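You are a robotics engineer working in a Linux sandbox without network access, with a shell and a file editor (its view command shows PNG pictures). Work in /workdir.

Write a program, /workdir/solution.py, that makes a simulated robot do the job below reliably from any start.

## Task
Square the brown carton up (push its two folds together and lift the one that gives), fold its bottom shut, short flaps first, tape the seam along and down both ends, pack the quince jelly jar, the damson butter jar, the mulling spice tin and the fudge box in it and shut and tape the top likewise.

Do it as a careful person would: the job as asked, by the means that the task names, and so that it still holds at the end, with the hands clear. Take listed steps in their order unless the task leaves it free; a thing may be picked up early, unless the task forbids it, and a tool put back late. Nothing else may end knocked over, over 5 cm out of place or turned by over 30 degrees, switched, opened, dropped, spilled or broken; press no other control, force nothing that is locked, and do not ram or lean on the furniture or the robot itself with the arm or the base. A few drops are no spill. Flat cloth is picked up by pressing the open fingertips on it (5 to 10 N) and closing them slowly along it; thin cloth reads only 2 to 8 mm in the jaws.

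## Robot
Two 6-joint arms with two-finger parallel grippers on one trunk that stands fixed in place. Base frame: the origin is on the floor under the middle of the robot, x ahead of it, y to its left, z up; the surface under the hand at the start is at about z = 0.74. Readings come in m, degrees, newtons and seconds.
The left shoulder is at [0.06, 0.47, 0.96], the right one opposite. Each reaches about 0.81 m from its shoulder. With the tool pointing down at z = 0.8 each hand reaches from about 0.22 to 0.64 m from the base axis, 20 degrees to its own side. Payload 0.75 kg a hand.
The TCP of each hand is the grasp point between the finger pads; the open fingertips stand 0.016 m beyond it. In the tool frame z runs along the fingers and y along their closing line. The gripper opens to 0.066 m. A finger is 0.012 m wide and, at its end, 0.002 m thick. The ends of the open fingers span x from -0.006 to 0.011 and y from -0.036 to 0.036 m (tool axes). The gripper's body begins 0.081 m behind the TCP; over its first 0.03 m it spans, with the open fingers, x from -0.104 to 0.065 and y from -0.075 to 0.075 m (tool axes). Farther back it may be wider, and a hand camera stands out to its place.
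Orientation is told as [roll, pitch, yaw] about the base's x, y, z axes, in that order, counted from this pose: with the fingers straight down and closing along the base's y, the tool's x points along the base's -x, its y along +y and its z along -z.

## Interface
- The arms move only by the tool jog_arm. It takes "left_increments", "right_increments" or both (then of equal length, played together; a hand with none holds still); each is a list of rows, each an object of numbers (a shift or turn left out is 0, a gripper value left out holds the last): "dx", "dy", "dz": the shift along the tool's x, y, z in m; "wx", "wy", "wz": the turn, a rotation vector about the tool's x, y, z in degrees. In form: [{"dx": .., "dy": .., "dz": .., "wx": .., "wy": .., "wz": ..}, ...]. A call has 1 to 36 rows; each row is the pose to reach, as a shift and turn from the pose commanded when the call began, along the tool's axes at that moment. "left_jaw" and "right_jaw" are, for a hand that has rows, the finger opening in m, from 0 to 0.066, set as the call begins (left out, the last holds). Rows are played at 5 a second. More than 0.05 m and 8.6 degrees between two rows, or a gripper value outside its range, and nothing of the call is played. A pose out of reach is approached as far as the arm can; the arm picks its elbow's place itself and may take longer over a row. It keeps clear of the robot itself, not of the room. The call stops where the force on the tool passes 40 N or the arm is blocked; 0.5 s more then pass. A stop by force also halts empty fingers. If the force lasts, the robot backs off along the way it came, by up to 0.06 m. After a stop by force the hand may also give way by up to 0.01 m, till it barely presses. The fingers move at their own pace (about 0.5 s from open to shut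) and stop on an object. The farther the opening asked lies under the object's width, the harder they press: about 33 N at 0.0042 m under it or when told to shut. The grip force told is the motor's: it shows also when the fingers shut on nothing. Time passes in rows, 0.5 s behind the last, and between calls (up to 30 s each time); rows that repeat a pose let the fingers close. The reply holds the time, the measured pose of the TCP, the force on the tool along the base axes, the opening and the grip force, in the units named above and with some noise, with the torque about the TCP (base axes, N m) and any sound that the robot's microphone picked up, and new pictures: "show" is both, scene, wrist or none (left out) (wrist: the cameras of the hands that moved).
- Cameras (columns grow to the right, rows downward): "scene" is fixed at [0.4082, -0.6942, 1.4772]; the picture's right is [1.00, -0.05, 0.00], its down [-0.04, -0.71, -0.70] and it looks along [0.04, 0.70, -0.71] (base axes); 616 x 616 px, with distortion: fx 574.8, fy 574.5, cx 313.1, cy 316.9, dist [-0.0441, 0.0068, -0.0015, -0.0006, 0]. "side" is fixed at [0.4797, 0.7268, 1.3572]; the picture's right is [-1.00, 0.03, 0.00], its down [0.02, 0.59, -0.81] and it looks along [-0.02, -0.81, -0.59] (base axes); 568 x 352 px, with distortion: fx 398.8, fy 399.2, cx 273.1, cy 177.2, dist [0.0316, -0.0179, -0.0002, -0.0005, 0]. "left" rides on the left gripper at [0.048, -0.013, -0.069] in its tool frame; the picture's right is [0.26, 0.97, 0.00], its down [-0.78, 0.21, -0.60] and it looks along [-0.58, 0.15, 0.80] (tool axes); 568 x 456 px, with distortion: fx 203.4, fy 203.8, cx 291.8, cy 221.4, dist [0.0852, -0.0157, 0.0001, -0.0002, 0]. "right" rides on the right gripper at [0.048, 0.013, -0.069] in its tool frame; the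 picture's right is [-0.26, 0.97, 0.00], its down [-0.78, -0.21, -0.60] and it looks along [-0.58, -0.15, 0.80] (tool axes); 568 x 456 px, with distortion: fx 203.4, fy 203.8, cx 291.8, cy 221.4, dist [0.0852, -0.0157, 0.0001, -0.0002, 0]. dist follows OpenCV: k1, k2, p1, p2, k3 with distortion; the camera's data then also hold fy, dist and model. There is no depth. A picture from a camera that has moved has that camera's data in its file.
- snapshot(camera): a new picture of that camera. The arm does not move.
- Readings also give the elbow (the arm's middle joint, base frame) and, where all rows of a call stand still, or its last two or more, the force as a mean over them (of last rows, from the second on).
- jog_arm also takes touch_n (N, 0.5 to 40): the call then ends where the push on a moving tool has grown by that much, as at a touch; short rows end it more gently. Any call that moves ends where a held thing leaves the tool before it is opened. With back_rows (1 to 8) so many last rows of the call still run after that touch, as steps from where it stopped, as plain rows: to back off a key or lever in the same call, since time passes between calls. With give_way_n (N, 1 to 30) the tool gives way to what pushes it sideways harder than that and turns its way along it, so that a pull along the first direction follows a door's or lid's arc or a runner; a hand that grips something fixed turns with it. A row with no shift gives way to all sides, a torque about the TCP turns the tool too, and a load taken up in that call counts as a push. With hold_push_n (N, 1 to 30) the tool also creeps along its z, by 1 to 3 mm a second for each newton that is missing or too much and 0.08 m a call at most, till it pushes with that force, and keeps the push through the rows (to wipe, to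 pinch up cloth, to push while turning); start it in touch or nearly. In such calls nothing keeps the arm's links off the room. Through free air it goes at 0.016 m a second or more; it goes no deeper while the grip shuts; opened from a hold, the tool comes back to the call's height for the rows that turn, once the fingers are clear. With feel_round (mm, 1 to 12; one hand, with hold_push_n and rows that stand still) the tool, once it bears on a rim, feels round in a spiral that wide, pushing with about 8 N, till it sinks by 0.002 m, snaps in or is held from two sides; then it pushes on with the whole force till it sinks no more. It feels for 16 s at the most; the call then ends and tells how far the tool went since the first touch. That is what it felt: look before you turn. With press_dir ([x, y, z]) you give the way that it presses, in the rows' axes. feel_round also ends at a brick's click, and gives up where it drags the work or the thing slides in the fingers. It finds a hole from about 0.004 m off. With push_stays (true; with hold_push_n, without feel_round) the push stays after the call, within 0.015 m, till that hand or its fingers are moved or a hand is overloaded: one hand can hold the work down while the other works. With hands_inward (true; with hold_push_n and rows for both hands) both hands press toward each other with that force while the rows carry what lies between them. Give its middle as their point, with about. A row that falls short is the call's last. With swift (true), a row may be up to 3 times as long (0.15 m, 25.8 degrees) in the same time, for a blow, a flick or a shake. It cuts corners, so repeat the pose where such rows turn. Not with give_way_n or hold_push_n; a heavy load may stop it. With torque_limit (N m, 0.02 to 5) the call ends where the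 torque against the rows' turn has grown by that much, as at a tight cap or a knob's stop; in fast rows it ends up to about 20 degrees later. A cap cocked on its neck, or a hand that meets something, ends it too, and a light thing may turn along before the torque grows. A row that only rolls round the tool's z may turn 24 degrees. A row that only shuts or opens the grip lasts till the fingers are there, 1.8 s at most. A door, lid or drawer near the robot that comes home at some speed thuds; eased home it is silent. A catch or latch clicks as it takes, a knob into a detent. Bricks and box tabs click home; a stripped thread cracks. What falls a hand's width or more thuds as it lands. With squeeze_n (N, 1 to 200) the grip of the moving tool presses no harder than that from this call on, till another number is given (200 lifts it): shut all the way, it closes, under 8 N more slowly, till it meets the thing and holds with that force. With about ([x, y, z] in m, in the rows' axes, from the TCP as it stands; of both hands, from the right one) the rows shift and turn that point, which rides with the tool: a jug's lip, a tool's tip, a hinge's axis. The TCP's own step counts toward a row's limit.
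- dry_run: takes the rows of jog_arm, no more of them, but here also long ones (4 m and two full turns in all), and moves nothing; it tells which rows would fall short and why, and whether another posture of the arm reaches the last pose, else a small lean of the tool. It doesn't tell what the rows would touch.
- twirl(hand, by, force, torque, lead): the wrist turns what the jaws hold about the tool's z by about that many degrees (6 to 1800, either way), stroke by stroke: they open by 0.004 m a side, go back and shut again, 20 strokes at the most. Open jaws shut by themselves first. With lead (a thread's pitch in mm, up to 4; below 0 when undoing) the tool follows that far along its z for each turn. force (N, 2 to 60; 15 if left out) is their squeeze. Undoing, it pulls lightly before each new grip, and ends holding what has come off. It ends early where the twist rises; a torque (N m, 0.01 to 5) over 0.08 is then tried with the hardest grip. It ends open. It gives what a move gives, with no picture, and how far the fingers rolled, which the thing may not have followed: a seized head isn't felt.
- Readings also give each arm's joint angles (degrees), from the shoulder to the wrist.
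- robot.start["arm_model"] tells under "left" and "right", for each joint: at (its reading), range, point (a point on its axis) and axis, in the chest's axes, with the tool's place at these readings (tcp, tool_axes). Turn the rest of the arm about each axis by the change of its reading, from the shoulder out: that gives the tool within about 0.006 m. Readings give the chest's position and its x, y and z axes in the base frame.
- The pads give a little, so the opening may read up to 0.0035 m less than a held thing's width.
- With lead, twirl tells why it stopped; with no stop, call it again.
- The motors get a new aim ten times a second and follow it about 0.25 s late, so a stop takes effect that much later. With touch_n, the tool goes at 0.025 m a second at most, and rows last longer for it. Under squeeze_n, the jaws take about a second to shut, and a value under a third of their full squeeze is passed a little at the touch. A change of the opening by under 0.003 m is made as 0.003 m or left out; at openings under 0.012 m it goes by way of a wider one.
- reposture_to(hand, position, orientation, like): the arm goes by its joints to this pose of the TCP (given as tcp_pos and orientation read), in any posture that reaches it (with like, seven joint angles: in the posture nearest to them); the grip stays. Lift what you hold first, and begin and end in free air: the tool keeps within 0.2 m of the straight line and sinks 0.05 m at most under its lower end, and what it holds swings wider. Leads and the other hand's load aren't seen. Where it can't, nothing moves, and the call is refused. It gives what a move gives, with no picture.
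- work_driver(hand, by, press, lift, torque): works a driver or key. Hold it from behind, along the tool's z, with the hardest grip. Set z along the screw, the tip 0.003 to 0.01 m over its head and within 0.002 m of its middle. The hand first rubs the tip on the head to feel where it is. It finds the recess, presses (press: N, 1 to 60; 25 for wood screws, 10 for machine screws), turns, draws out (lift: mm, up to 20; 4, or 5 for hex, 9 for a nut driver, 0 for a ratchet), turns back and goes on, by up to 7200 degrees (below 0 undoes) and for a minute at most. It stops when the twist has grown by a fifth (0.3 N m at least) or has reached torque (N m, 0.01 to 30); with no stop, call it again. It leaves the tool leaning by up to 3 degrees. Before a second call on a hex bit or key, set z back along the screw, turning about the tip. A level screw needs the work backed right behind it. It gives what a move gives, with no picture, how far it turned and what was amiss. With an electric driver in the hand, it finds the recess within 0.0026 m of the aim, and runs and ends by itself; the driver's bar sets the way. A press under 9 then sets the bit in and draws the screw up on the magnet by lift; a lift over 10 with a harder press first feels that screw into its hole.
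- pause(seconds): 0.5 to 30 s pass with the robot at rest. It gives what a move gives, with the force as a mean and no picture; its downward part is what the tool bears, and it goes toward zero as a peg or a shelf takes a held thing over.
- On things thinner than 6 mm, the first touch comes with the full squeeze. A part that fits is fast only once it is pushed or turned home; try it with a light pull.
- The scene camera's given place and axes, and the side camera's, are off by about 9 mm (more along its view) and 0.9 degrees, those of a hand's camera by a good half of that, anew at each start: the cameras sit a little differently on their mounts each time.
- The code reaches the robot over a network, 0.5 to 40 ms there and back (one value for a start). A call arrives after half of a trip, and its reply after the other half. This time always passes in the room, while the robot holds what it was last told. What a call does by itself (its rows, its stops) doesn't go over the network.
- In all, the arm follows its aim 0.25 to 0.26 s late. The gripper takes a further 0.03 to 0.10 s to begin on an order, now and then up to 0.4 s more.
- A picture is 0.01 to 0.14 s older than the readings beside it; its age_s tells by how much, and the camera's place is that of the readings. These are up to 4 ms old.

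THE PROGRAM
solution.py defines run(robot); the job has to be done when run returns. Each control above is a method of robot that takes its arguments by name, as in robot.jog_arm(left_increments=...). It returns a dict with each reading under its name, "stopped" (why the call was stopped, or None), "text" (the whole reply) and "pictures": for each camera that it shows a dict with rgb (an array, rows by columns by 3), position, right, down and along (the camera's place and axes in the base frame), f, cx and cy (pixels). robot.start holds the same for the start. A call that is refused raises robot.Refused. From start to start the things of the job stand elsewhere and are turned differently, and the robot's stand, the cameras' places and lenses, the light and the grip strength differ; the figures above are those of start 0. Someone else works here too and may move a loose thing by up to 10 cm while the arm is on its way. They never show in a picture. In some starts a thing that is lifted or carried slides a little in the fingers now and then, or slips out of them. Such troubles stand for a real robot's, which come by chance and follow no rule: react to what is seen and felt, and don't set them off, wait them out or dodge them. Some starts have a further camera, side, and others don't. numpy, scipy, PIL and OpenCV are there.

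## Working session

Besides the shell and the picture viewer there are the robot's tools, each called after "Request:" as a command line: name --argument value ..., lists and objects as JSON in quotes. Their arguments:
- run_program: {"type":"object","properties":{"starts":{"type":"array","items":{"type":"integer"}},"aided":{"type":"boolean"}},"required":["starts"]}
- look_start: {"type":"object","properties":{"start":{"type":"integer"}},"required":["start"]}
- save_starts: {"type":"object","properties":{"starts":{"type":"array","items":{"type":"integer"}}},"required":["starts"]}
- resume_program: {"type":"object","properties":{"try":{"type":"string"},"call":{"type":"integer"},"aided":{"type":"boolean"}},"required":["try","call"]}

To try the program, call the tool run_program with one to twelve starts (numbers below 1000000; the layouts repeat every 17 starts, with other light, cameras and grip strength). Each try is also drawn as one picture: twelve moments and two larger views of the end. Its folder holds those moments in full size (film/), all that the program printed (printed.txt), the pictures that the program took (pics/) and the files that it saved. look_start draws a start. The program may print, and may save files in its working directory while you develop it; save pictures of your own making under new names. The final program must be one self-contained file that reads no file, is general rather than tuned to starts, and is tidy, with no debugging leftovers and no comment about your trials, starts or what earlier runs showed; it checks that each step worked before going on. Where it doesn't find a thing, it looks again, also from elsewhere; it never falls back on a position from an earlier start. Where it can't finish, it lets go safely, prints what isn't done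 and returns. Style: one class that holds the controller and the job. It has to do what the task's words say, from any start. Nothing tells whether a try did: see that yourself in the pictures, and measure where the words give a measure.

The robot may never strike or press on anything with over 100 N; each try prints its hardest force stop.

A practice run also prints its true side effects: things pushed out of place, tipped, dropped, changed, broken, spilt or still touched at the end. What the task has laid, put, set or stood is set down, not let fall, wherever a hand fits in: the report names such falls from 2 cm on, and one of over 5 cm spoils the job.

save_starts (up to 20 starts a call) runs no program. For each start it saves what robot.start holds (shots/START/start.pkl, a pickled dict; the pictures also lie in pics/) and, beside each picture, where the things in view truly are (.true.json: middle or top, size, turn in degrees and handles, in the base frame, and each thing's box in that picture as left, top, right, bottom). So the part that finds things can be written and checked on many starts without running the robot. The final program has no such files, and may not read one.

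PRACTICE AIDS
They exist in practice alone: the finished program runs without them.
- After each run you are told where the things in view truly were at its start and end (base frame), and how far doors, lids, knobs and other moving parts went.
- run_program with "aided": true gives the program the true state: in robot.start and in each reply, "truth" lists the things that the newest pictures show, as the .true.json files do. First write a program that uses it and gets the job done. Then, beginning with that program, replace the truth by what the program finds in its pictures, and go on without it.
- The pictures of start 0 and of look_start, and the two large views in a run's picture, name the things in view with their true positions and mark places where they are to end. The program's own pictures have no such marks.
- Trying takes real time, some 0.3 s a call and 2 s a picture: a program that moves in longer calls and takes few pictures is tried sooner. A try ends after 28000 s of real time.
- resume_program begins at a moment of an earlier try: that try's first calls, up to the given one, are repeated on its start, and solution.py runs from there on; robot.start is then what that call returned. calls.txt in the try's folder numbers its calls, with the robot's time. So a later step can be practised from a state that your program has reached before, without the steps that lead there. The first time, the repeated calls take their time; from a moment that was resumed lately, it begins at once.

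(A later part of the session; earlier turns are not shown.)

Request:
run_program --starts '[0,3,4,10,14,11]' --aided true

```text
start 0: the program ran to its end; ended at 20 s after 31 calls; force stops 1, the hardest at 40 N; side effects: gift carton right is still touched; gift carton left is still touched; picture: runs/035_start0/film.png
truly, at the start (base frame, m): brown carton middle [0.47, -0.14, 0.742], turned -90.0 degrees; quince jelly jar middle [0.616, 0.315, 0.784], turned -86.0 degrees; brown carton inside top [0.425, -0.14, 0.818], turned -90.0 degrees; damson butter jar middle [0.614, 0.225, 0.784], turned -86.0 degrees; mulling spice tin middle [0.516, 0.318, 0.773], turned -100.0 degrees; fudge box middle [0.514, 0.228, 0.766], turned -89.0 degrees; brown carton left bottom flap middle [0.385, -0.105, 0.748], turned to 0.0 degrees (shut 90.0, open 0.0); brown carton front bottom flap middle [0.381, -0.14, 0.742], turned to 0.0 degrees (shut 90.0, open 0.0); brown carton left wall middle [0.47, -0.105, 0.748], turned to 2.0 degrees (shut 90.0, open 0.0); brown carton back bottom flap middle [0.381, -0.29, 0.751], turned to 0.0 degrees (shut 90.0, open 0.0); brown carton left top flap middle [0.555, -0.105, 0.748], turned to 0.0 degrees (shut 90.0, open 0.0); brown carton front top flap middle [0.559, -0.14, 0.742], turned to 0.0 degrees (shut 90.0, open 0.0); brown carton back wall middle [0.47, -0.29, 0.751], turned to 178.0 degrees (shut 90.0, open 0.0); brown carton right bottom flap middle [0.385, -0.325, 0.744], turned to -0.0 degrees (shut 90.0, open 0.0); brown carton right wall middle [0.47, -0.325, 0.744], turned to 2.0 degrees (shut 90.0, open 0.0); brown carton back top flap middle [0.559, -0.29, 0.751], turned to 0.0 degrees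 (shut 90.0, open 0.0)
truly, at the end (base frame, m): brown carton middle [0.491, -0.119, 0.785], turned -90.0 degrees; quince jelly jar middle [0.616, 0.315, 0.784], turned -86.0 degrees; brown carton inside top [0.447, -0.088, 0.856], turned -90.0 degrees; damson butter jar middle [0.614, 0.225, 0.784], turned -86.0 degrees; mulling spice tin middle [0.516, 0.318, 0.773], turned -100.0 degrees; fudge box middle [0.514, 0.228, 0.766], turned -89.0 degrees; brown carton left wall middle [0.491, -0.084, 0.777], turned to 2.0 degrees (shut 90.0, open 0.0); brown carton right wall middle [0.491, -0.288, 0.862], turned to 2.0 degrees (shut 90.0, open 0.0); brown carton left bottom flap middle [0.407, -0.084, 0.777], turned to -0.0 degrees (shut 90.0, open 0.0); brown carton left top flap middle [0.576, -0.084, 0.777], turned to 0.0 degrees (shut 90.0, open 0.0); brown carton right top flap middle [0.576, -0.288, 0.861], turned to -0.0 degrees (shut 90.0, open 0.0); brown carton right bottom flap middle [0.406, -0.288, 0.861], turned to 0.0 degrees (shut 90.0, open 0.0); brown carton back wall middle [0.491, -0.253, 0.853], turned to 178.0 degrees (shut 90.0, open 0.0); brown carton front bottom flap middle [0.403, -0.119, 0.785], turned to 0.0 degrees (shut 90.0, open 0.0); brown carton front top flap middle [0.58, -0.119, 0.785], turned to 0.0 degrees (shut 90.0, open 0.0); brown carton back top flap middle [0.58, -0.253, 0.853], turned to 0.0 degrees (shut 90.0, open 0.0)
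truly, parts that move: brown carton left bottom flap turns from 90 (shut) to 0 (open) degrees: 0 at the start, 0 to 0 on the way, -0 at the end; brown carton front bottom flap turns from 90 (shut) to 0 (open) degrees: 0 at the start, 0 to 0 on the way, 0 at the end; brown carton left wall turns from 90 (shut) to 0 (open) degrees: 2 at the start, 2 to 2 on the way, 2 at the end; brown carton back bottom flap turns from 90 (shut) to 0 (open) degrees: 0 at the start, 0 to 0 on the way, 0 at the end; brown carton left top flap turns from 90 (shut) to 0 (open) degrees: 0 at the start, 0 to 0 on the way, 0 at the end; brown carton front top flap turns from 90 (shut) to 0 (open) degrees: 0 at the start, 0 to 0 on the way, 0 at the end; brown carton back wall turns from 90 (shut) to 0 (open) degrees: 178 at the start, 178 to 178 on the way, 178 at the end; brown carton right bottom flap turns from 90 (shut) to 0 (open) degrees: -0 at the start, -0 to -0 on the way, 0 at the end

start 3: the program ran to its end; ended at 12 s after 25 calls; force stops 1, the hardest at 40 N; side effects: none; picture: runs/035_start3/film.png
truly, at the start (base frame, m): brown carton middle [0.37, -0.19, 0.742], turned -90.0 degrees; quince jelly jar middle [0.373, 0.185, 0.784], turned 82.0 degrees; brown carton inside top [0.325, -0.19, 0.818], turned -90.0 degrees; damson butter jar middle [0.395, 0.272, 0.784], turned 82.0 degrees; mulling spice tin middle [0.47, 0.161, 0.773], turned 68.0 degrees; fudge box middle [0.492, 0.248, 0.766], turned 79.0 degrees; brown carton left bottom flap middle [0.285, -0.155, 0.748], turned to 0.0 degrees (shut 90.0, open 0.0); brown carton left wall middle [0.37, -0.155, 0.748], turned to 2.0 degrees (shut 90.0, open 0.0); brown carton front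 bottom flap middle [0.281, -0.19, 0.742], turned to 0.0 degrees (shut 90.0, open 0.0); preserves board middle [0.432, 0.216, 0.744], turned 76.0 degrees; brown carton left top flap middle [0.455, -0.155, 0.748], turned to 0.0 degrees (shut 90.0, open 0.0); brown carton front top flap middle [0.459, -0.19, 0.742], turned to 0.0 degrees (shut 90.0, open 0.0); brown carton back bottom flap middle [0.281, -0.34, 0.751], turned to 0.0 degrees (shut 90.0, open 0.0); brown carton back wall middle [0.37, -0.34, 0.751], turned to 178.0 degrees (shut 90.0, open 0.0); brown carton back top flap middle [0.459, -0.34, 0.751], turned to 0.0 degrees (shut 90.0, open 0.0); carton leaflet middle [0.688, -0.175, 0.873], turned -90.0 degrees
truly, at the end (base frame, m): brown carton middle [0.37, -0.19, 0.742], turned -90.0 degrees; quince jelly jar middle [0.373, 0.185, 0.784], turned 82.0 degrees; brown carton inside top [0.325, -0.19, 0.818], turned -90.0 degrees; damson butter jar middle [0.395, 0.272, 0.784], turned 82.0 degrees; mulling spice tin middle [0.47, 0.161, 0.773], turned 68.0 degrees; fudge box middle [0.492, 0.248, 0.766], turned 79.0 degrees; brown carton right wall middle [0.37, -0.375, 0.744], turned to 2.0 degrees (shut 90.0, open 0.0); brown carton left wall middle [0.37, -0.155, 0.748], turned to 2.0 degrees (shut 90.0, open 0.0); brown carton left top flap middle [0.455, -0.155, 0.748], turned to 0.0 degrees (shut 90.0, open 0.0); brown carton back wall middle [0.37, -0.34, 0.751], turned to 178.0 degrees (shut 90.0, open 0.0); brown carton left bottom flap middle [0.285, -0.155, 0.748], turned to 0.0 degrees (shut 90.0, open 0.0); brown carton back top flap middle [0.459, -0.34, 0.751], turned to 0.0 degrees (shut 90.0, open 0.0); brown carton back bottom flap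 middle [0.281, -0.34, 0.751], turned to 0.0 degrees (shut 90.0, open 0.0); brown carton front top flap middle [0.459, -0.19, 0.742], turned to 0.0 degrees (shut 90.0, open 0.0); red tape gun middle [0.424, -0.631, 0.769], turned -7.0 degrees; brown carton front bottom flap middle [0.281, -0.19, 0.742], turned to 0.0 degrees (shut 90.0, open 0.0)
truly, parts that move: brown carton left bottom flap turns from 90 (shut) to 0 (open) degrees: 0 at the start, 0 to 0 on the way, 0 at the end; brown carton left wall turns from 90 (shut) to 0 (open) degrees: 2 at the start, 2 to 2 on the way, 2 at the end; brown carton front bottom flap turns from 90 (shut) to 0 (open) degrees: 0 at the start, 0 to 0 on the way, 0 at the end; brown carton left top flap turns from 90 (shut) to 0 (open) degrees: 0 at the start, 0 to 0 on the way, 0 at the end; brown carton front top flap turns from 90 (shut) to 0 (open) degrees: 0 at the start, 0 to 0 on the way, 0 at the end; brown carton back bottom flap turns from 90 (shut) to 0 (open) degrees: 0 at the start, 0 to 0 on the way, 0 at the end; brown carton back wall turns from 90 (shut) to 0 (open) degrees: 178 at the start, 178 to 178 on the way, 178 at the end; brown carton back top flap turns from 90 (shut) to 0 (open) degrees: 0 at the start, 0 to 0 on the way, 0 at the end

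start 4: the program ran to its end; ended at 12 s after 24 calls; force stops 1, the hardest at 40 N; side effects: none; picture: runs/035_start4/film.png
truly, at the start (base frame, m): brown carton middle [0.37, -0.04, 0.742], turned -90.0 degrees; quince jelly jar middle [0.446, 0.358, 0.784], turned -79.0 degrees; brown carton inside top [0.325, -0.04, 0.818], turned -90.0 degrees; damson butter jar middle [0.453, 0.268, 0.784], turned -79.0 degrees; mulling spice tin middle [0.347, 0.35, 0.773], turned -93.0 degrees; fudge box middle [0.354, 0.26, 0.766], turned -82.0 degrees; brown carton left wall middle [0.37, -0.005, 0.748], turned to 2.0 degrees (shut 90.0, open 0.0); brown carton left bottom flap middle [0.285, -0.005, 0.748], turned to 0.0 degrees (shut 90.0, open 0.0); brown carton front bottom flap middle [0.281, -0.04, 0.742], turned to 0.0 degrees (shut 90.0, open 0.0); brown carton left top flap middle [0.455, -0.005, 0.748], turned to 0.0 degrees (shut 90.0, open 0.0); brown carton front top flap middle [0.459, -0.04, 0.742], turned to 0.0 degrees (shut 90.0, open 0.0); brown carton back wall middle [0.37, -0.19, 0.751], turned to 178.0 degrees (shut 90.0, open 0.0); brown carton back bottom flap middle [0.281, -0.19, 0.751], turned to 0.0 degrees (shut 90.0, open 0.0); brown carton back top flap middle [0.459, -0.19, 0.751], turned to 0.0 degrees (shut 90.0, open 0.0); preserves board middle [0.4, 0.309, 0.744], turned -85.0 degrees; carton leaflet middle [0.696, -0.008, 0.873], turned -107.0 degrees
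truly, at the end (base frame, m): brown carton middle [0.37, -0.04, 0.742], turned -90.0 degrees; quince jelly jar middle [0.446, 0.358, 0.784], turned -79.0 degrees; brown carton inside top [0.325, -0.04, 0.818], turned -90.0 degrees; damson butter jar middle [0.453, 0.268, 0.784], turned -79.0 degrees; mulling spice tin middle [0.347, 0.35, 0.773], turned -93.0 degrees; fudge box middle [0.354, 0.26, 0.766], turned -82.0 degrees; brown carton left wall middle [0.37, -0.005, 0.748], turned to 2.0 degrees (shut 90.0, open 0.0); brown carton right wall middle [0.37, -0.225, 0.744], turned to 2.0 degrees (shut 90.0, open 0.0); brown carton left bottom flap middle [0.285, -0.005, 0.748], turned to 0.0 degrees (shut 90.0, open 0.0); brown carton left top flap middle [0.455, -0.005, 0.748], turned to 0.0 degrees (shut 90.0, open 0.0); brown carton right top flap middle [0.455, -0.225, 0.744], turned to -0.0 degrees (shut 90.0, open 0.0); brown carton back wall middle [0.37, -0.19, 0.751], turned to 178.0 degrees (shut 90.0, open 0.0); red tape gun middle [0.427, -0.459, 0.769], turned 17.0 degrees; brown carton front bottom flap middle [0.281, -0.04, 0.742], turned to 0.0 degrees (shut 90.0, open 0.0); brown carton back bottom flap middle [0.281, -0.19, 0.751], turned to 0.0 degrees (shut 90.0, open 0.0); brown carton front top flap middle [0.459, -0.04, 0.742], turned to 0.0 degrees (shut 90.0, open 0.0)
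truly, parts that move: brown carton left wall turns from 90 (shut) to 0 (open) degrees: 2 at the start, 2 to 2 on the way, 2 at the end; brown carton left bottom flap turns from 90 (shut) to 0 (open) degrees: 0 at the start, 0 to 0 on the way, 0 at the end; brown carton front bottom flap turns from 90 (shut) to 0 (open) degrees: 0 at the start, 0 to 0 on the way, 0 at the end; brown carton left top flap turns from 90 (shut) to 0 (open) degrees: 0 at the start, 0 to 0 on the way, 0 at the end; brown carton front top flap turns from 90 (shut) to 0 (open) degrees: 0 at the start, 0 to 0 on the way, 0 at the end; brown carton back wall turns from 90 (shut) to 0 (open) degrees: 178 at the start, 178 to 178 on the way, 178 at the end; brown carton back bottom flap turns from 90 (shut) to 0 (open) degrees: 0 at the start, 0 to 0 on the way, 0 at the end; brown carton back top flap turns from 90 (shut) to 0 (open) degrees: 0 at the start, 0 to 0 on the way, 0 at the end

start 10: the program ran to its end; ended at 12 s after 26 calls; force stops 1, the hardest at 40 N; side effects: none; picture: runs/035_start10/film.png
truly, at the start (base frame, m): brown carton middle [0.37, -0.24, 0.742], turned -90.0 degrees; quince jelly jar middle [0.421, 0.183, 0.784], turned -115.0 degrees; brown carton inside top [0.325, -0.24, 0.818], turned -90.0 degrees; damson butter jar middle [0.375, 0.106, 0.784], turned -115.0 degrees; mulling spice tin middle [0.335, 0.234, 0.773], turned -129.0 degrees; fudge box middle [0.289, 0.157, 0.766], turned -118.0 degrees; preserves board middle [0.355, 0.17, 0.744], turned -121.0 degrees; brown carton left bottom flap middle [0.285, -0.205, 0.748], turned to 0.0 degrees (shut 90.0, open 0.0); brown carton left wall middle [0.37, -0.205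, 0.748], turned to 2.0 degrees (shut 90.0, open 0.0); brown carton front bottom flap middle [0.281, -0.24, 0.742], turned to 0.0 degrees (shut 90.0, open 0.0); brown carton left top flap middle [0.455, -0.205, 0.748], turned to 0.0 degrees (shut 90.0, open 0.0); brown carton front top flap middle [0.459, -0.24, 0.742], turned to 0.0 degrees (shut 90.0, open 0.0); brown carton back bottom flap middle [0.281, -0.39, 0.751], turned to 0.0 degrees (shut 90.0, open 0.0); brown carton back wall middle [0.37, -0.39, 0.751], turned to 178.0 degrees (shut 90.0, open 0.0); brown carton right bottom flap middle [0.285, -0.425, 0.744], turned to -0.0 degrees (shut 90.0, open 0.0); brown carton back top flap middle [0.459, -0.39, 0.751], turned to 0.0 degrees (shut 90.0, open 0.0)
truly, at the end (base frame, m): brown carton middle [0.37, -0.24, 0.742], turned -90.0 degrees; quince jelly jar middle [0.421, 0.183, 0.784], turned -115.0 degrees; brown carton inside top [0.325, -0.24, 0.818], turned -90.0 degrees; damson butter jar middle [0.375, 0.106, 0.784], turned -115.0 degrees; mulling spice tin middle [0.335, 0.234, 0.773], turned -129.0 degrees; fudge box middle [0.289, 0.157, 0.766], turned -118.0 degrees; brown carton left wall middle [0.37, -0.205, 0.748], turned to 2.0 degrees (shut 90.0, open 0.0); brown carton right wall middle [0.37, -0.425, 0.744], turned to 2.0 degrees (shut 90.0, open 0.0); brown carton left bottom flap middle [0.285, -0.205, 0.748], turned to 0.0 degrees (shut 90.0, open 0.0); brown carton left top flap middle [0.455, -0.205, 0.748], turned to 0.0 degrees (shut 90.0, open 0.0); red tape gun middle [0.422, -0.66, 0.769], turned -16.0 degrees; brown carton right top flap middle [0.455, -0.425, 0.744], turned to -0.0 degrees (shut 90.0, open 0.0); brown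 carton right bottom flap middle [0.285, -0.425, 0.744], turned to -0.0 degrees (shut 90.0, open 0.0); brown carton back wall middle [0.37, -0.39, 0.751], turned to 178.0 degrees (shut 90.0, open 0.0); brown carton front bottom flap middle [0.281, -0.24, 0.742], turned to 0.0 degrees (shut 90.0, open 0.0); brown carton front top flap middle [0.459, -0.24, 0.742], turned to 0.0 degrees (shut 90.0, open 0.0)
truly, parts that move: brown carton left bottom flap turns from 90 (shut) to 0 (open) degrees: 0 at the start, 0 to 0 on the way, 0 at the end; brown carton left wall turns from 90 (shut) to 0 (open) degrees: 2 at the start, 2 to 2 on the way, 2 at the end; brown carton front bottom flap turns from 90 (shut) to 0 (open) degrees: 0 at the start, 0 to 0 on the way, 0 at the end; brown carton left top flap turns from 90 (shut) to 0 (open) degrees: 0 at the start, 0 to 0 on the way, 0 at the end; brown carton front top flap turns from 90 (shut) to 0 (open) degrees: 0 at the start, 0 to 0 on the way, 0 at the end; brown carton back bottom flap turns from 90 (shut) to 0 (open) degrees: 0 at the start, 0 to 0 on the way, 0 at the end; brown carton back wall turns from 90 (shut) to 0 (open) degrees: 178 at the start, 178 to 178 on the way, 178 at the end; brown carton right bottom flap turns from 90 (shut) to 0 (open) degrees: -0 at the start, -0 to -0 on the way, -0 at the end

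start 14: the program ran to its end; ended at 21 s after 33 calls; force stops 1, the hardest at 40 N; side effects: none; picture: runs/035_start14/film.png
truly, at the start (base frame, m): brown carton middle [0.47, -0.14, 0.742], turned -90.0 degrees; quince jelly jar middle [0.399, 0.205, 0.784], turned 94.0 degrees; brown carton inside top [0.425, -0.14, 0.818], turned -90.0 degrees; damson butter jar middle [0.402, 0.295, 0.784], turned 94.0 degrees; mulling spice tin middle [0.499, 0.203, 0.773], turned 80.0 degrees; fudge box middle [0.502, 0.293, 0.766], turned 91.0 degrees; preserves board middle [0.45, 0.249, 0.744], turned 88.0 degrees; brown carton left bottom flap middle [0.385, -0.105, 0.748], turned to 0.0 degrees (shut 90.0, open 0.0); brown carton front bottom flap middle [0.381, -0.14, 0.742], turned to 0.0 degrees (shut 90.0, open 0.0); brown carton left wall middle [0.47, -0.105, 0.748], turned to 2.0 degrees (shut 90.0, open 0.0); brown carton back bottom flap middle [0.381, -0.29, 0.751], turned to 0.0 degrees (shut 90.0, open 0.0); brown carton right bottom flap middle [0.385, -0.325, 0.744], turned to -0.0 degrees (shut 90.0, open 0.0); brown carton back wall middle [0.47, -0.29, 0.751], turned to 178.0 degrees (shut 90.0, open 0.0); brown carton left top flap middle [0.555, -0.105, 0.748], turned to 0.0 degrees (shut 90.0, open 0.0); brown carton front top flap middle [0.559, -0.14, 0.742], turned to 0.0 degrees (shut 90.0, open 0.0); brown carton right wall middle [0.47, -0.325, 0.744], turned to 2.0 degrees (shut 90.0, open 0.0)
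truly, at the end (base frame, m): brown carton middle [0.485, -0.125, 0.745], turned -93.0 degrees; quince jelly jar middle [0.399, 0.205, 0.784], turned 94.0 degrees; brown carton inside top [0.441, -0.122, 0.822], turned -93.0 degrees; damson butter jar middle [0.402, 0.295, 0.784], turned 94.0 degrees; mulling spice tin middle [0.499, 0.203, 0.773], turned 80.0 degrees; fudge box middle [0.502, 0.293, 0.766], turned 91.0 degrees; brown carton left wall middle [0.488, -0.09, 0.751], turned to 2.0 degrees (shut 90.0, open 0.0); brown carton left top flap middle [0.572, -0.095, 0.75], turned to 0.2 degrees (shut 90.0, open 0.0); brown carton left bottom flap middle [0.403, -0.085, 0.751], turned to 0.2 degrees (shut 90.0, open 0.0); brown carton front top flap middle [0.574, -0.131, 0.744], turned to -0.2 degrees (shut 90.0, open 0.0); brown carton front bottom flap middle [0.397, -0.12, 0.745], turned to -0.2 degrees (shut 90.0, open 0.0); brown carton right wall middle [0.475, -0.31, 0.749], turned to 2.0 degrees (shut 90.0, open 0.0); brown carton back wall middle [0.477, -0.275, 0.755], turned to 178.0 degrees (shut 90.0, open 0.0); brown carton right top flap middle [0.56, -0.315, 0.748], turned to -0.6 degrees (shut 90.0, open 0.0); brown carton back top flap middle [0.566, -0.28, 0.754], turned to 0.5 degrees (shut 90.0, open 0.0); brown carton right bottom flap middle [0.39, -0.305, 0.749], turned to -0.6 degrees (shut 90.0, open 0.0)
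truly, parts that move: brown carton left bottom flap turns from 90 (shut) to 0 (open) degrees: 0 at the start, 0 to 0.2 on the way, 0.2 at the end; brown carton front bottom flap turns from 90 (shut) to 0 (open) degrees: 0 at the start, -0.2 to 0 on the way, -0.2 at the end; brown carton left wall turns from 90 (shut) to 0 (open) degrees: 2 at the start, 2 to 2.1 on the way, 2 at the end; brown carton back bottom flap turns from 90 (shut) to 0 (open) degrees: 0 at the start, 0 to 0 on the way, 0 at the end; brown carton right bottom flap turns from 90 (shut) to 0 (open) degrees: -0 at the start, -0.6 to -0 on the way, -0.6 at the end; brown carton back wall turns from 90 (shut) to 0 (open) degrees: 178 at the start, 177.9 to 178 on the way, 178 at the end; brown carton left top flap turns from 90 (shut) to 0 (open) degrees: 0 at the start, 0 to 0.2 on the way, 0.2 at the end; brown carton front top flap turns from 90 (shut) to 0 (open) degrees: 0 at the start, -0.2 to 0 on the way, -0.2 at the end

start 11: the program ran to its end; ended at 0 s after 5 calls; force stops 0; side effects: none; picture: runs/035_start11/film.png
truly, at the start (base frame, m): brown carton middle [0.42, -0.04, 0.742], turned -90.0 degrees; quince jelly jar middle [0.421, 0.304, 0.784], turned 176.0 degrees; brown carton inside top [0.375, -0.04, 0.818], turned -90.0 degrees; damson butter jar middle [0.333, 0.32, 0.784], turned 176.0 degrees; mulling spice tin middle [0.439, 0.402, 0.773], turned 162.0 degrees; fudge box middle [0.351, 0.418, 0.766], turned 173.0 degrees; brown carton left bottom flap middle [0.335, -0.005, 0.748], turned to 0.0 degrees (shut 90.0, open 0.0); brown carton front bottom flap middle [0.331, -0.04, 0.742], turned to 0.0 degrees (shut 90.0, open 0.0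); brown carton left wall middle [0.42, -0.005, 0.748], turned to 2.0 degrees (shut 90.0, open 0.0); preserves board middle [0.386, 0.361, 0.744], turned 170.0 degrees; brown carton back bottom flap middle [0.331, -0.19, 0.751], turned to 0.0 degrees (shut 90.0, open 0.0); brown carton left top flap middle [0.505, -0.005, 0.748], turned to 0.0 degrees (shut 90.0, open 0.0); brown carton back wall middle [0.42, -0.19, 0.751], turned to 178.0 degrees (shut 90.0, open 0.0); brown carton front top flap middle [0.509, -0.04, 0.742], turned to 0.0 degrees (shut 90.0, open 0.0); brown carton right bottom flap middle [0.335, -0.225, 0.744], turned to -0.0 degrees (shut 90.0, open 0.0); brown carton right wall middle [0.42, -0.225, 0.744], turned to 2.0 degrees (shut 90.0, open 0.0)
truly, at the end (base frame, m): brown carton middle [0.42, -0.04, 0.742], turned -90.0 degrees; quince jelly jar middle [0.421, 0.304, 0.784], turned 176.0 degrees; brown carton inside top [0.375, -0.04, 0.818], turned -90.0 degrees; damson butter jar middle [0.333, 0.32, 0.784], turned 176.0 degrees; mulling spice tin middle [0.439, 0.402, 0.773], turned 162.0 degrees; fudge box middle [0.351, 0.418, 0.766], turned 173.0 degrees; brown carton left bottom flap middle [0.335, -0.005, 0.748], turned to 0.0 degrees (shut 90.0, open 0.0); brown carton front bottom flap middle [0.331, -0.04, 0.742], turned to 0.0 degrees (shut 90.0, open 0.0); brown carton left wall middle [0.42, -0.005, 0.748], turned to 2.0 degrees (shut 90.0, open 0.0); preserves board middle [0.386, 0.361, 0.744], turned 170.0 degrees; brown carton back bottom flap middle [0.331, -0.19, 0.751], turned to 0.0 degrees (shut 90.0, open 0.0); brown carton left top flap middle [0.505, -0.005, 0.748], turned to 0.0 degrees (shut 90.0, open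 0.0); brown carton back wall middle [0.42, -0.19, 0.751], turned to 178.0 degrees (shut 90.0, open 0.0); brown carton front top flap middle [0.509, -0.04, 0.742], turned to 0.0 degrees (shut 90.0, open 0.0); brown carton right bottom flap middle [0.335, -0.225, 0.744], turned to -0.0 degrees (shut 90.0, open 0.0); brown carton right wall middle [0.42, -0.225, 0.744], turned to 2.0 degrees (shut 90.0, open 0.0)
truly, parts that move: brown carton left bottom flap turns from 90 (shut) to 0 (open) degrees: 0 at the start, 0 to 0 on the way, 0 at the end; brown carton front bottom flap turns from 90 (shut) to 0 (open) degrees: 0 at the start, 0 to 0 on the way, 0 at the end; brown carton left wall turns from 90 (shut) to 0 (open) degrees: 2 at the start, 2 to 2 on the way, 2 at the end; brown carton back bottom flap turns from 90 (shut) to 0 (open) degrees: 0 at the start, 0 to 0 on the way, 0 at the end; brown carton left top flap turns from 90 (shut) to 0 (open) degrees: 0 at the start, 0 to 0 on the way, 0 at the end; brown carton back wall turns from 90 (shut) to 0 (open) degrees: 178 at the start, 178 to 178 on the way, 178 at the end; brown carton front top flap turns from 90 (shut) to 0 (open) degrees: 0 at the start, 0 to 0 on the way, 0 at the end; brown carton right bottom flap turns from 90 (shut) to 0 (open) degrees: -0 at the start, -0 to -0 on the way, -0 at the end
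```

```bash
cd /workdir/runs; for s in 0 3 11 14; do echo "--- $s"; cut -c1-260 035_start$s/out.txt; done
```

```text
--- 0
=== 0 find the things call=0 t=0.0 W=0
   gun [0.543, -0.572, 0.769] -13.0 0
=== 1 square the carton up call=10 t=2.6 W=22
[11] raise_walls:328 t=6.5 C(470,-140,742) y-90 t0 th2 |l e=[-3  0  1] F=[-12  12   3] w=0 |r e=[ 0 -1  2] F=[-10   2   2] w=40
[16] raise_walls:331 t=7.8 C(470,-140,742) y-90 t0 th2 |l e=[-4  0  0] F=[-8  9  6] w=0 |r e=[ 1 -2  1] F=[2 0 4] w=40
[17] raise_walls:332 t=8.6 C(470,-140,742) y-90 t0 th2 |l e=[-3 -1  1] F=[-10  11   7] w=0 |r e=[ 0 -2  1] F=[ 3 -1  4] w=40
[18] raise_walls:332 t=9.3 C(470,-140,742) y-90 t0 th2 |l e=[-3 -1  1] F=[-10  10   6] w=0 |r e=[ 0 -2  2] F=[ 3 -1  4] w=40
[19] raise_walls:332 t=10.1 C(470,-140,742) y-90 t0 th2 |l e=[-1 -3  5] F=[-10   9  11] w=0 |r e=[-3 -1  1] F=[-8  1  5] w=40
[20] raise_walls:332 t=10.9 C(470,-140,742) y-90 t0 th2 |r e=[-2 -1  5] F=[-16   0  15] w=39
[21] raise_walls:334 t=11.8 C(470,-140,742) y-90 t0 th2 |l e=[0 0 2] F=[-13  13   6] w=0 |r e=[ 1 -3 -1] F=[ 8  0 -6] w=40
[22] raise_walls:337 t=12.6 C(470,-140,742) y-90 t0 th2 |l e=[0 0 2] F=[-13  14   7] w=0 |r e=[ 1 -3 -2] F=[12 -2 -7] w=40
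[23] raise_walls:337 t=13.3 C(471,-142,742) y-90 t0 th2 |l e=[2 1 2] F=[-12  14   7] w=0 |r e=[ 1 -4 -2] F=[12 -4 -7] w=40
[24] raise_walls:337 t=14.1 C(472,-143,742) y-91 t0 th2 |l e=[4 2 3] F=[-14  17  10] w=0 |r e=[ 1 -8 -2] F=[11 -7 -7] w=40
[25] raise_walls:337 t=14.8 C(474,-144,742) y-91 t0 th2 |l e=[6 4 3] F=[-16  21  11] w=0 |r e=[  2 -14  -2] F=[ 11 -11  -7] w=40
[26] raise_walls:360 t=17.9 C(479,-136,774) y-91 t17 th2 |l e=[11  9  0] F=[-4 13  5] w=0 |r e=[  7 -28   2] F=[ -2 -21  -2] w=40
[27] raise_walls:360 t=20.2 C(491,-119,786) y-90 t24 th2 |l e=[0 0 0] F=[-2  6  2] w=0 |r e=[0 0 0] F=[5 0 2] w=40 STOP stopped in row 9 (right hand): the force on the tool passed its limit at 40 N (the reading
=== FAILED Traceback (most recent call last):
  File "solution.py", line 853, in work
    steps[i][1]()
    ~~~~~~~~~~~^^
  File "solution.py", line 314, in square_up
    self.raise_walls()
    ~~~~~~~~~~~~~~~~^^
  File "solution.py", line 360, in raise_walls
    self.move(right=[right_pose(angle) for angle in angles], left=[left_pose(angle) for angle in angles])
    ~~~~~~~~~^^^^^^^^^^^^^^^^^^^^^^^^^^^^^^^^^^^^^^^^^^^^^^^^^^^^^^^^^^^^^^^^^^^^^^^^^^^^^^^^^^^^^^^^^^^^
  File "solution.py", line 823, in move
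    try: super().move(*a, **k)
         ~~~~~~~~~~~~^^^^^^^^^
  File "solution.py", line 244, in move
    raise RuntimeError('an arm was blocked')
RuntimeError: an arm was blocked

--- 3
=== 0 find the things call=0 t=0.0 W=0
   gun [0.424, -0.631, 0.769] -7.0 0
=== 1 square the carton up call=10 t=2.5 W=23
[11] raise_walls:328 t=6.5 C(370,-190,742) y-90 t0 th2 |l e=[1 1 0] F=[-8 14  3] w=0 |r e=[0 0 1] F=[-1  1  5] w=40
[16] raise_walls:331 t=7.8 C(370,-190,742) y-90 t0 th2 |l e=[0 1 2] F=[-2  5  5] w=0 |r e=[ 1 -1  1] F=[3 0 5] w=40
[17] raise_walls:332 t=8.6 C(370,-190,742) y-90 t0 th2 |l e=[0 1 0] F=[-4  8  6] w=0 |r e=[ 1 -1  0] F=[2 0 6] w=40
[18] raise_walls:332 t=9.3 C(370,-190,742) y-90 t0 th2 |l e=[0 1 1] F=[-7 13  6] w=0 |r e=[ 1 -1  1] F=[0 0 6] w=40
[19] raise_walls:332 t=10.1 C(370,-190,742) y-90 t0 th2 |l e=[1 0 4] F=[-11  15  10] w=0 |r e=[ 2 -1  1] F=[ 1 -1  6] w=40
[20] raise_walls:332 t=10.8 C(370,-190,742) y-90 t0 th2 |l e=[ 1 -2 10] F=[-10  17  15] w=0 |r e=[ 2 -1  4] F=[-8  0 17] w=39
[21] raise_walls:332 t=11.9 C(370,-190,742) y-90 t0 th2 |r e=[0 0 0] F=[-6 -1  8] w=39 STOP stopped in row 1 (right hand): the force on the tool passed its limit at 40 N (the reading
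=== FAILED eback (most recent call last):
  File "solution.py", line 853, in work
    steps[i][1]()
    ~~~~~~~~~~~^^
  File "solution.py", line 314, in square_up
    self.raise_walls()
    ~~~~~~~~~~~~~~~~^^
  File "solution.py", line 332, in raise_walls
    if not self.feel({hand: -0.007 * up for hand in HANDS[:1 if start else 2]}, 0.005, 8):
           ~~~~~~~~~^^^^^^^^^^^^^^^^^^^^^^^^^^^^^^^^^^^^^^^^^^^^^^^^^^^^^^^^^^^^^^^^^^^^^
  File "solution.py", line 268, in feel
    self.move(**{hand: (self.goal[hand][0] + shift, self.goal[hand][1]) for hand, shift in steps.items()})
    ~~~~~~~~~^^^^^^^^^^^^^^^^^^^^^^^^^^^^^^^^^^^^^^^^^^^^^^^^^^^^^^^^^^^^^^^^^^^^^^^^^^^^^^^^^^^^^^^^^^^^^
  File "solution.py", line 823, in move
    try: super().move(*a, **k)
         ~~~~~~~~~~~~^^^^^^^^^
  File "solution.py", line 244, in move
    raise RuntimeError('an arm was blocked')
RuntimeError: an arm was blocked

--- 11
=== 0 find the things call=0 t=0.0 W=0
=== FAILED .tolist(),
    ~~~~~~~~~^^^^^^^^^^^^^^^^^^^^^^^^^^^^^^^^^^^^^^^^^^^^^^^^^^^^^^^^^^^^^^^^^^^^^^^^^^^^^^^^
              orientation=Rotation.from_matrix(axes @ TOOL_DOWN).as_euler('xyz', degrees=True).tolist(),
              ^^^^^^^^^^^^^^^^^^^^^^^^^^^^^^^^^^^^^^^^^^^^^^^^^^^^^^^^^^^^^^^^^^^^^^^^^^^^^^^^^^^^^^^^^^
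              like=np.insert(self.joints[hand], 2, 0).tolist())
              ^^^^^^^^^^^^^^^^^^^^^^^^^^^^^^^^^^^^^^^^^^^^^^^^^
  File "solution.py", line 813, in call
    reply = super().call(control, **arguments); self.n += 1; self.note_truth(reply)
  File "solution.py", line 150, in call
    reply = getattr(self.robot, control)(**arguments)
           ~~~~~~~~~~~~^^
Refused: it found no way there; nothing moved

--- 14
=== 0 find the things call=0 t=0.0 W=0
   gun [0.525, -0.569, 0.769] 8.0 0
=== 1 square the carton up call=10 t=2.5 W=19
[11] raise_walls:328 t=6.2 C(470,-140,742) y-90 t0 th2 |l e=[ 0  0 -1] F=[-12  12   4] w=0 |r e=[0 0 1] F=[-12   2   2] w=40
[16] raise_walls:331 t=7.5 C(470,-140,742) y-90 t0 th2 |l e=[-1  1 -1] F=[-7  7  6] w=0 |r e=[0 0 3] F=[3 0 6] w=40
[17] raise_walls:332 t=8.2 C(470,-140,742) y-90 t0 th2 |l e=[0 0 0] F=[-11  11   6] w=0 |r e=[0 0 1] F=[3 1 5] w=40
[18] raise_walls:332 t=8.9 C(470,-140,742) y-90 t0 th2 |l e=[ 0 -1  1] F=[-10  10   8] w=0 |r e=[-1  0  1] F=[-1  1  4] w=40
[19] raise_walls:332 t=9.6 C(470,-140,742) y-90 t0 th2 |l e=[ 0 -1  1] F=[-10   9   8] w=0 |r e=[-2  0  1] F=[-8  1  8] w=40
[20] raise_walls:332 t=10.3 C(470,-140,742) y-90 t0 th2 |l e=[ 2 -3  8] F=[-9 10 10] w=0 |r e=[-1 -1  7] F=[-21   1  21] w=42
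[21] raise_walls:334 t=11.2 C(470,-140,742) y-90 t0 th2 |l e=[0 0 2] F=[-12  12   6] w=0 |r e=[ 1 -1  0] F=[13 -2 -8] w=40
[22] raise_walls:337 t=12.0 C(470,-140,742) y-90 t0 th2 |l e=[0 0 1] F=[-13  12   6] w=0 |r e=[ 1 -1  0] F=[12 -2 -7] w=40
[23] raise_walls:337 t=12.7 C(470,-140,742) y-90 t0 th2 |l e=[0 0 2] F=[-12  12   6] w=0 |r e=[ 0 -1  0] F=[14 -2 -8] w=40
[24] raise_walls:337 t=13.4 C(469,-139,742) y-90 t0 th2 |l e=[0 0 1] F=[-13  13   6] w=0 |r e=[ 1 -1  0] F=[12 -1 -7] w=40
[25] raise_walls:337 t=14.1 C(470,-138,742) y-90 t0 th2 |l e=[2 2 2] F=[-14  15   8] w=0 |r e=[ 2 -5 -1] F=[12 -4 -8] w=40
[26] raise_walls:337 t=14.8 C(471,-137,742) y-90 t0 th2 |l e=[4 4 3] F=[-15  19   8] w=0 |r e=[ 2 -9 -1] F=[ 9 -8 -7] w=40
[27] raise_walls:337 t=15.6 C(473,-137,742) y-91 t0 th2 |l e=[7 7 3] F=[-16  23  10] w=0 |r e=[  4 -14  -1] F=[ 12 -13  -7] w=40
[28] raise_walls:360 t=18.7 C(477,-127,773) y-92 t17 th2 |l e=[14 13  1] F=[ 0 12  4] w=0 |r e=[  7 -28   3] F=[ -4 -20  -3] w=40
[29] raise_walls:360 t=20.9 C(486,-121,760) y-93 t10 th2 |l e=[0 0 0] F=[ 1  1 -3] w=0 |r e=[0 0 0] F=[3 2 0] w=40 STOP stopped in row 9 (right hand): the force on the tool passed its limit at 40 N (the reading
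=== FAILED Traceback (most recent call last):
  File "solution.py", line 853, in work
    steps[i][1]()
    ~~~~~~~~~~~^^
  File "solution.py", line 314, in square_up
    self.raise_walls()
    ~~~~~~~~~~~~~~~~^^
  File "solution.py", line 360, in raise_walls
    self.move(right=[right_pose(angle) for angle in angles], left=[left_pose(angle) for angle in angles])
    ~~~~~~~~~^^^^^^^^^^^^^^^^^^^^^^^^^^^^^^^^^^^^^^^^^^^^^^^^^^^^^^^^^^^^^^^^^^^^^^^^^^^^^^^^^^^^^^^^^^^^
  File "solution.py", line 823, in move
    try: super().move(*a, **k)
         ~~~~~~~~~~~~^^^^^^^^^
  File "solution.py", line 244, in move
    raise RuntimeError('an arm was blocked')
RuntimeError: an arm was blocked
```

```bash
cd /workdir; ls dev; ls runs | head -50; ls runs/034_start0 runs/012* 2>/dev/null | head -40
```

```text
__pycache__
an1.py
an2.py
an3.py
an4.py
an5.py
an6.py
an7.py
an8.py
cam.py
crop.py
e1.py
e10.py
e11.py
e12.py
e13.py
e14.py
e15.py
e16.py
e17.py
e18.py
e19.py
e2.py
e20.py
e21.py
e22.py
e23.py
e24.py
e25.py
e26.py
e3.py
e4.py
e5.py
e6.py
e7.py
e8.py
e9.py
fake.py
fl.py
geo.py
lib0.py
mk.sh
mont.py
s2.sh
s3.sh
sh.sh
sq.py
st.py
002_start0
003_start0
004_start0
005_start0
006_start0
007_start0
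008_start0
009_start0
010_start0
011_start4
012_start1
013_start1
014_start1
015_start1
016_start4
017_start1
018_start1
018_start4
019_start0
019_start1
019_start4
020_start1
020_start4
021_start1
021_start4
022_start1
023_start1
024_start1
025_start1
026_start1
027_start1
028_start1
029_start1
030_start1
031_start1
032_start1
033_start1
034_start1
035_start0
035_start10
035_start11
035_start14
035_start3
035_start4
runs/012_start1:
calls.txt
film
film.png
log.pkl
out.txt
pics
printed.txt
solution.py
```

```bash
cd /workdir; grep -n "def \|^[a-z]" runs/019_start0/solution.py | tail -50; grep -l "pop\|raise" dev/e*.py; head -30 runs/019_start0/out.txt | cut -c1-250
```

```text
1:import sys; sys.path.insert(0,'/workdir/dev')
2:from lib0 import *
3:def square(b,top=137,dwell=4):
29:def mainA(b):
45:def mainB(b):
65:def mainC(b):
69:def main(b): {.42:mainA,.37:mainB,.47:mainC}[round(cxy(b)[0],2)](b)
70:def run(robot):
[1] post t=2.6 W=7  C[0.47, -0.14, 0.742] yaw -90.0 tilt 0 bb=0 bw=178 fb=0 ft=0 lb=0 lt=0 lw=2 rb=-0 rw=2 
   l p=[0.4   0.12  0.998] e=[ 0  0 -2] er=[ 0.5 -0.2 -0.2] F=[13 -8 -1] w=0.0661 g=0 q=[ 29  11 103  62  53 -96]
[2]  t=4.0 W=11  C[0.47, -0.14, 0.742] yaw -90.0 tilt 0 bb=0 bt=0 bw=178 fb=0 ft=0 lb=0 lt=0 lw=2 rb=-0 rw=2 
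   r p=[ 0.401 -0.13   0.941] e=[ 1  0 11] er=[ 0.3 -0.4  0.1] F=[1 1 5] w=0.0661 g=0 q=[45 26 76  0 78 45]
[4]  t=7.0 W=20  C[0.47, -0.14, 0.742] yaw -90.0 tilt 0 bb=0 bt=0 bw=178 fb=0 ft=0 lb=0 lt=0 lw=2 rb=-0 rw=2 
   r p=[ 0.401 -0.131  0.937] e=[ 1 -1  7] er=[ 0.2 -0.2 -0.2] F=[-10 -10  -2] w=0.0661 g=0 q=[ 45  26  76   0  77 -45]
[6]  t=9.9 W=30  C[0.47, -0.14, 0.742] yaw -90.0 tilt 0 bb=0 bt=0 bw=178 fb=0 ft=0 lb=0 lt=0 lw=2 rb=-0 rw=2 
   r p=[ 0.401 -0.131  0.937] e=[ 1 -1  7] er=[ 0.1 -0.1  0.2] F=[-5 -6  0] w=0.0 g=26 q=[45 27 76  0 77 45]
[8]  t=12.9 W=39  C[0.47, -0.14, 0.742] yaw -90.0 tilt 0 bb=0 bt=0 bw=178 fb=0 ft=0 lb=0 lt=0 lw=2 rb=-0 rw=2 
   r p=[ 0.401 -0.13   0.937] e=[1 0 7] er=[ 0.1 -0.1 -0.4] F=[-1 -1  2] w=0.0 g=26 q=[ 45  27  76   0  78 -45]
```

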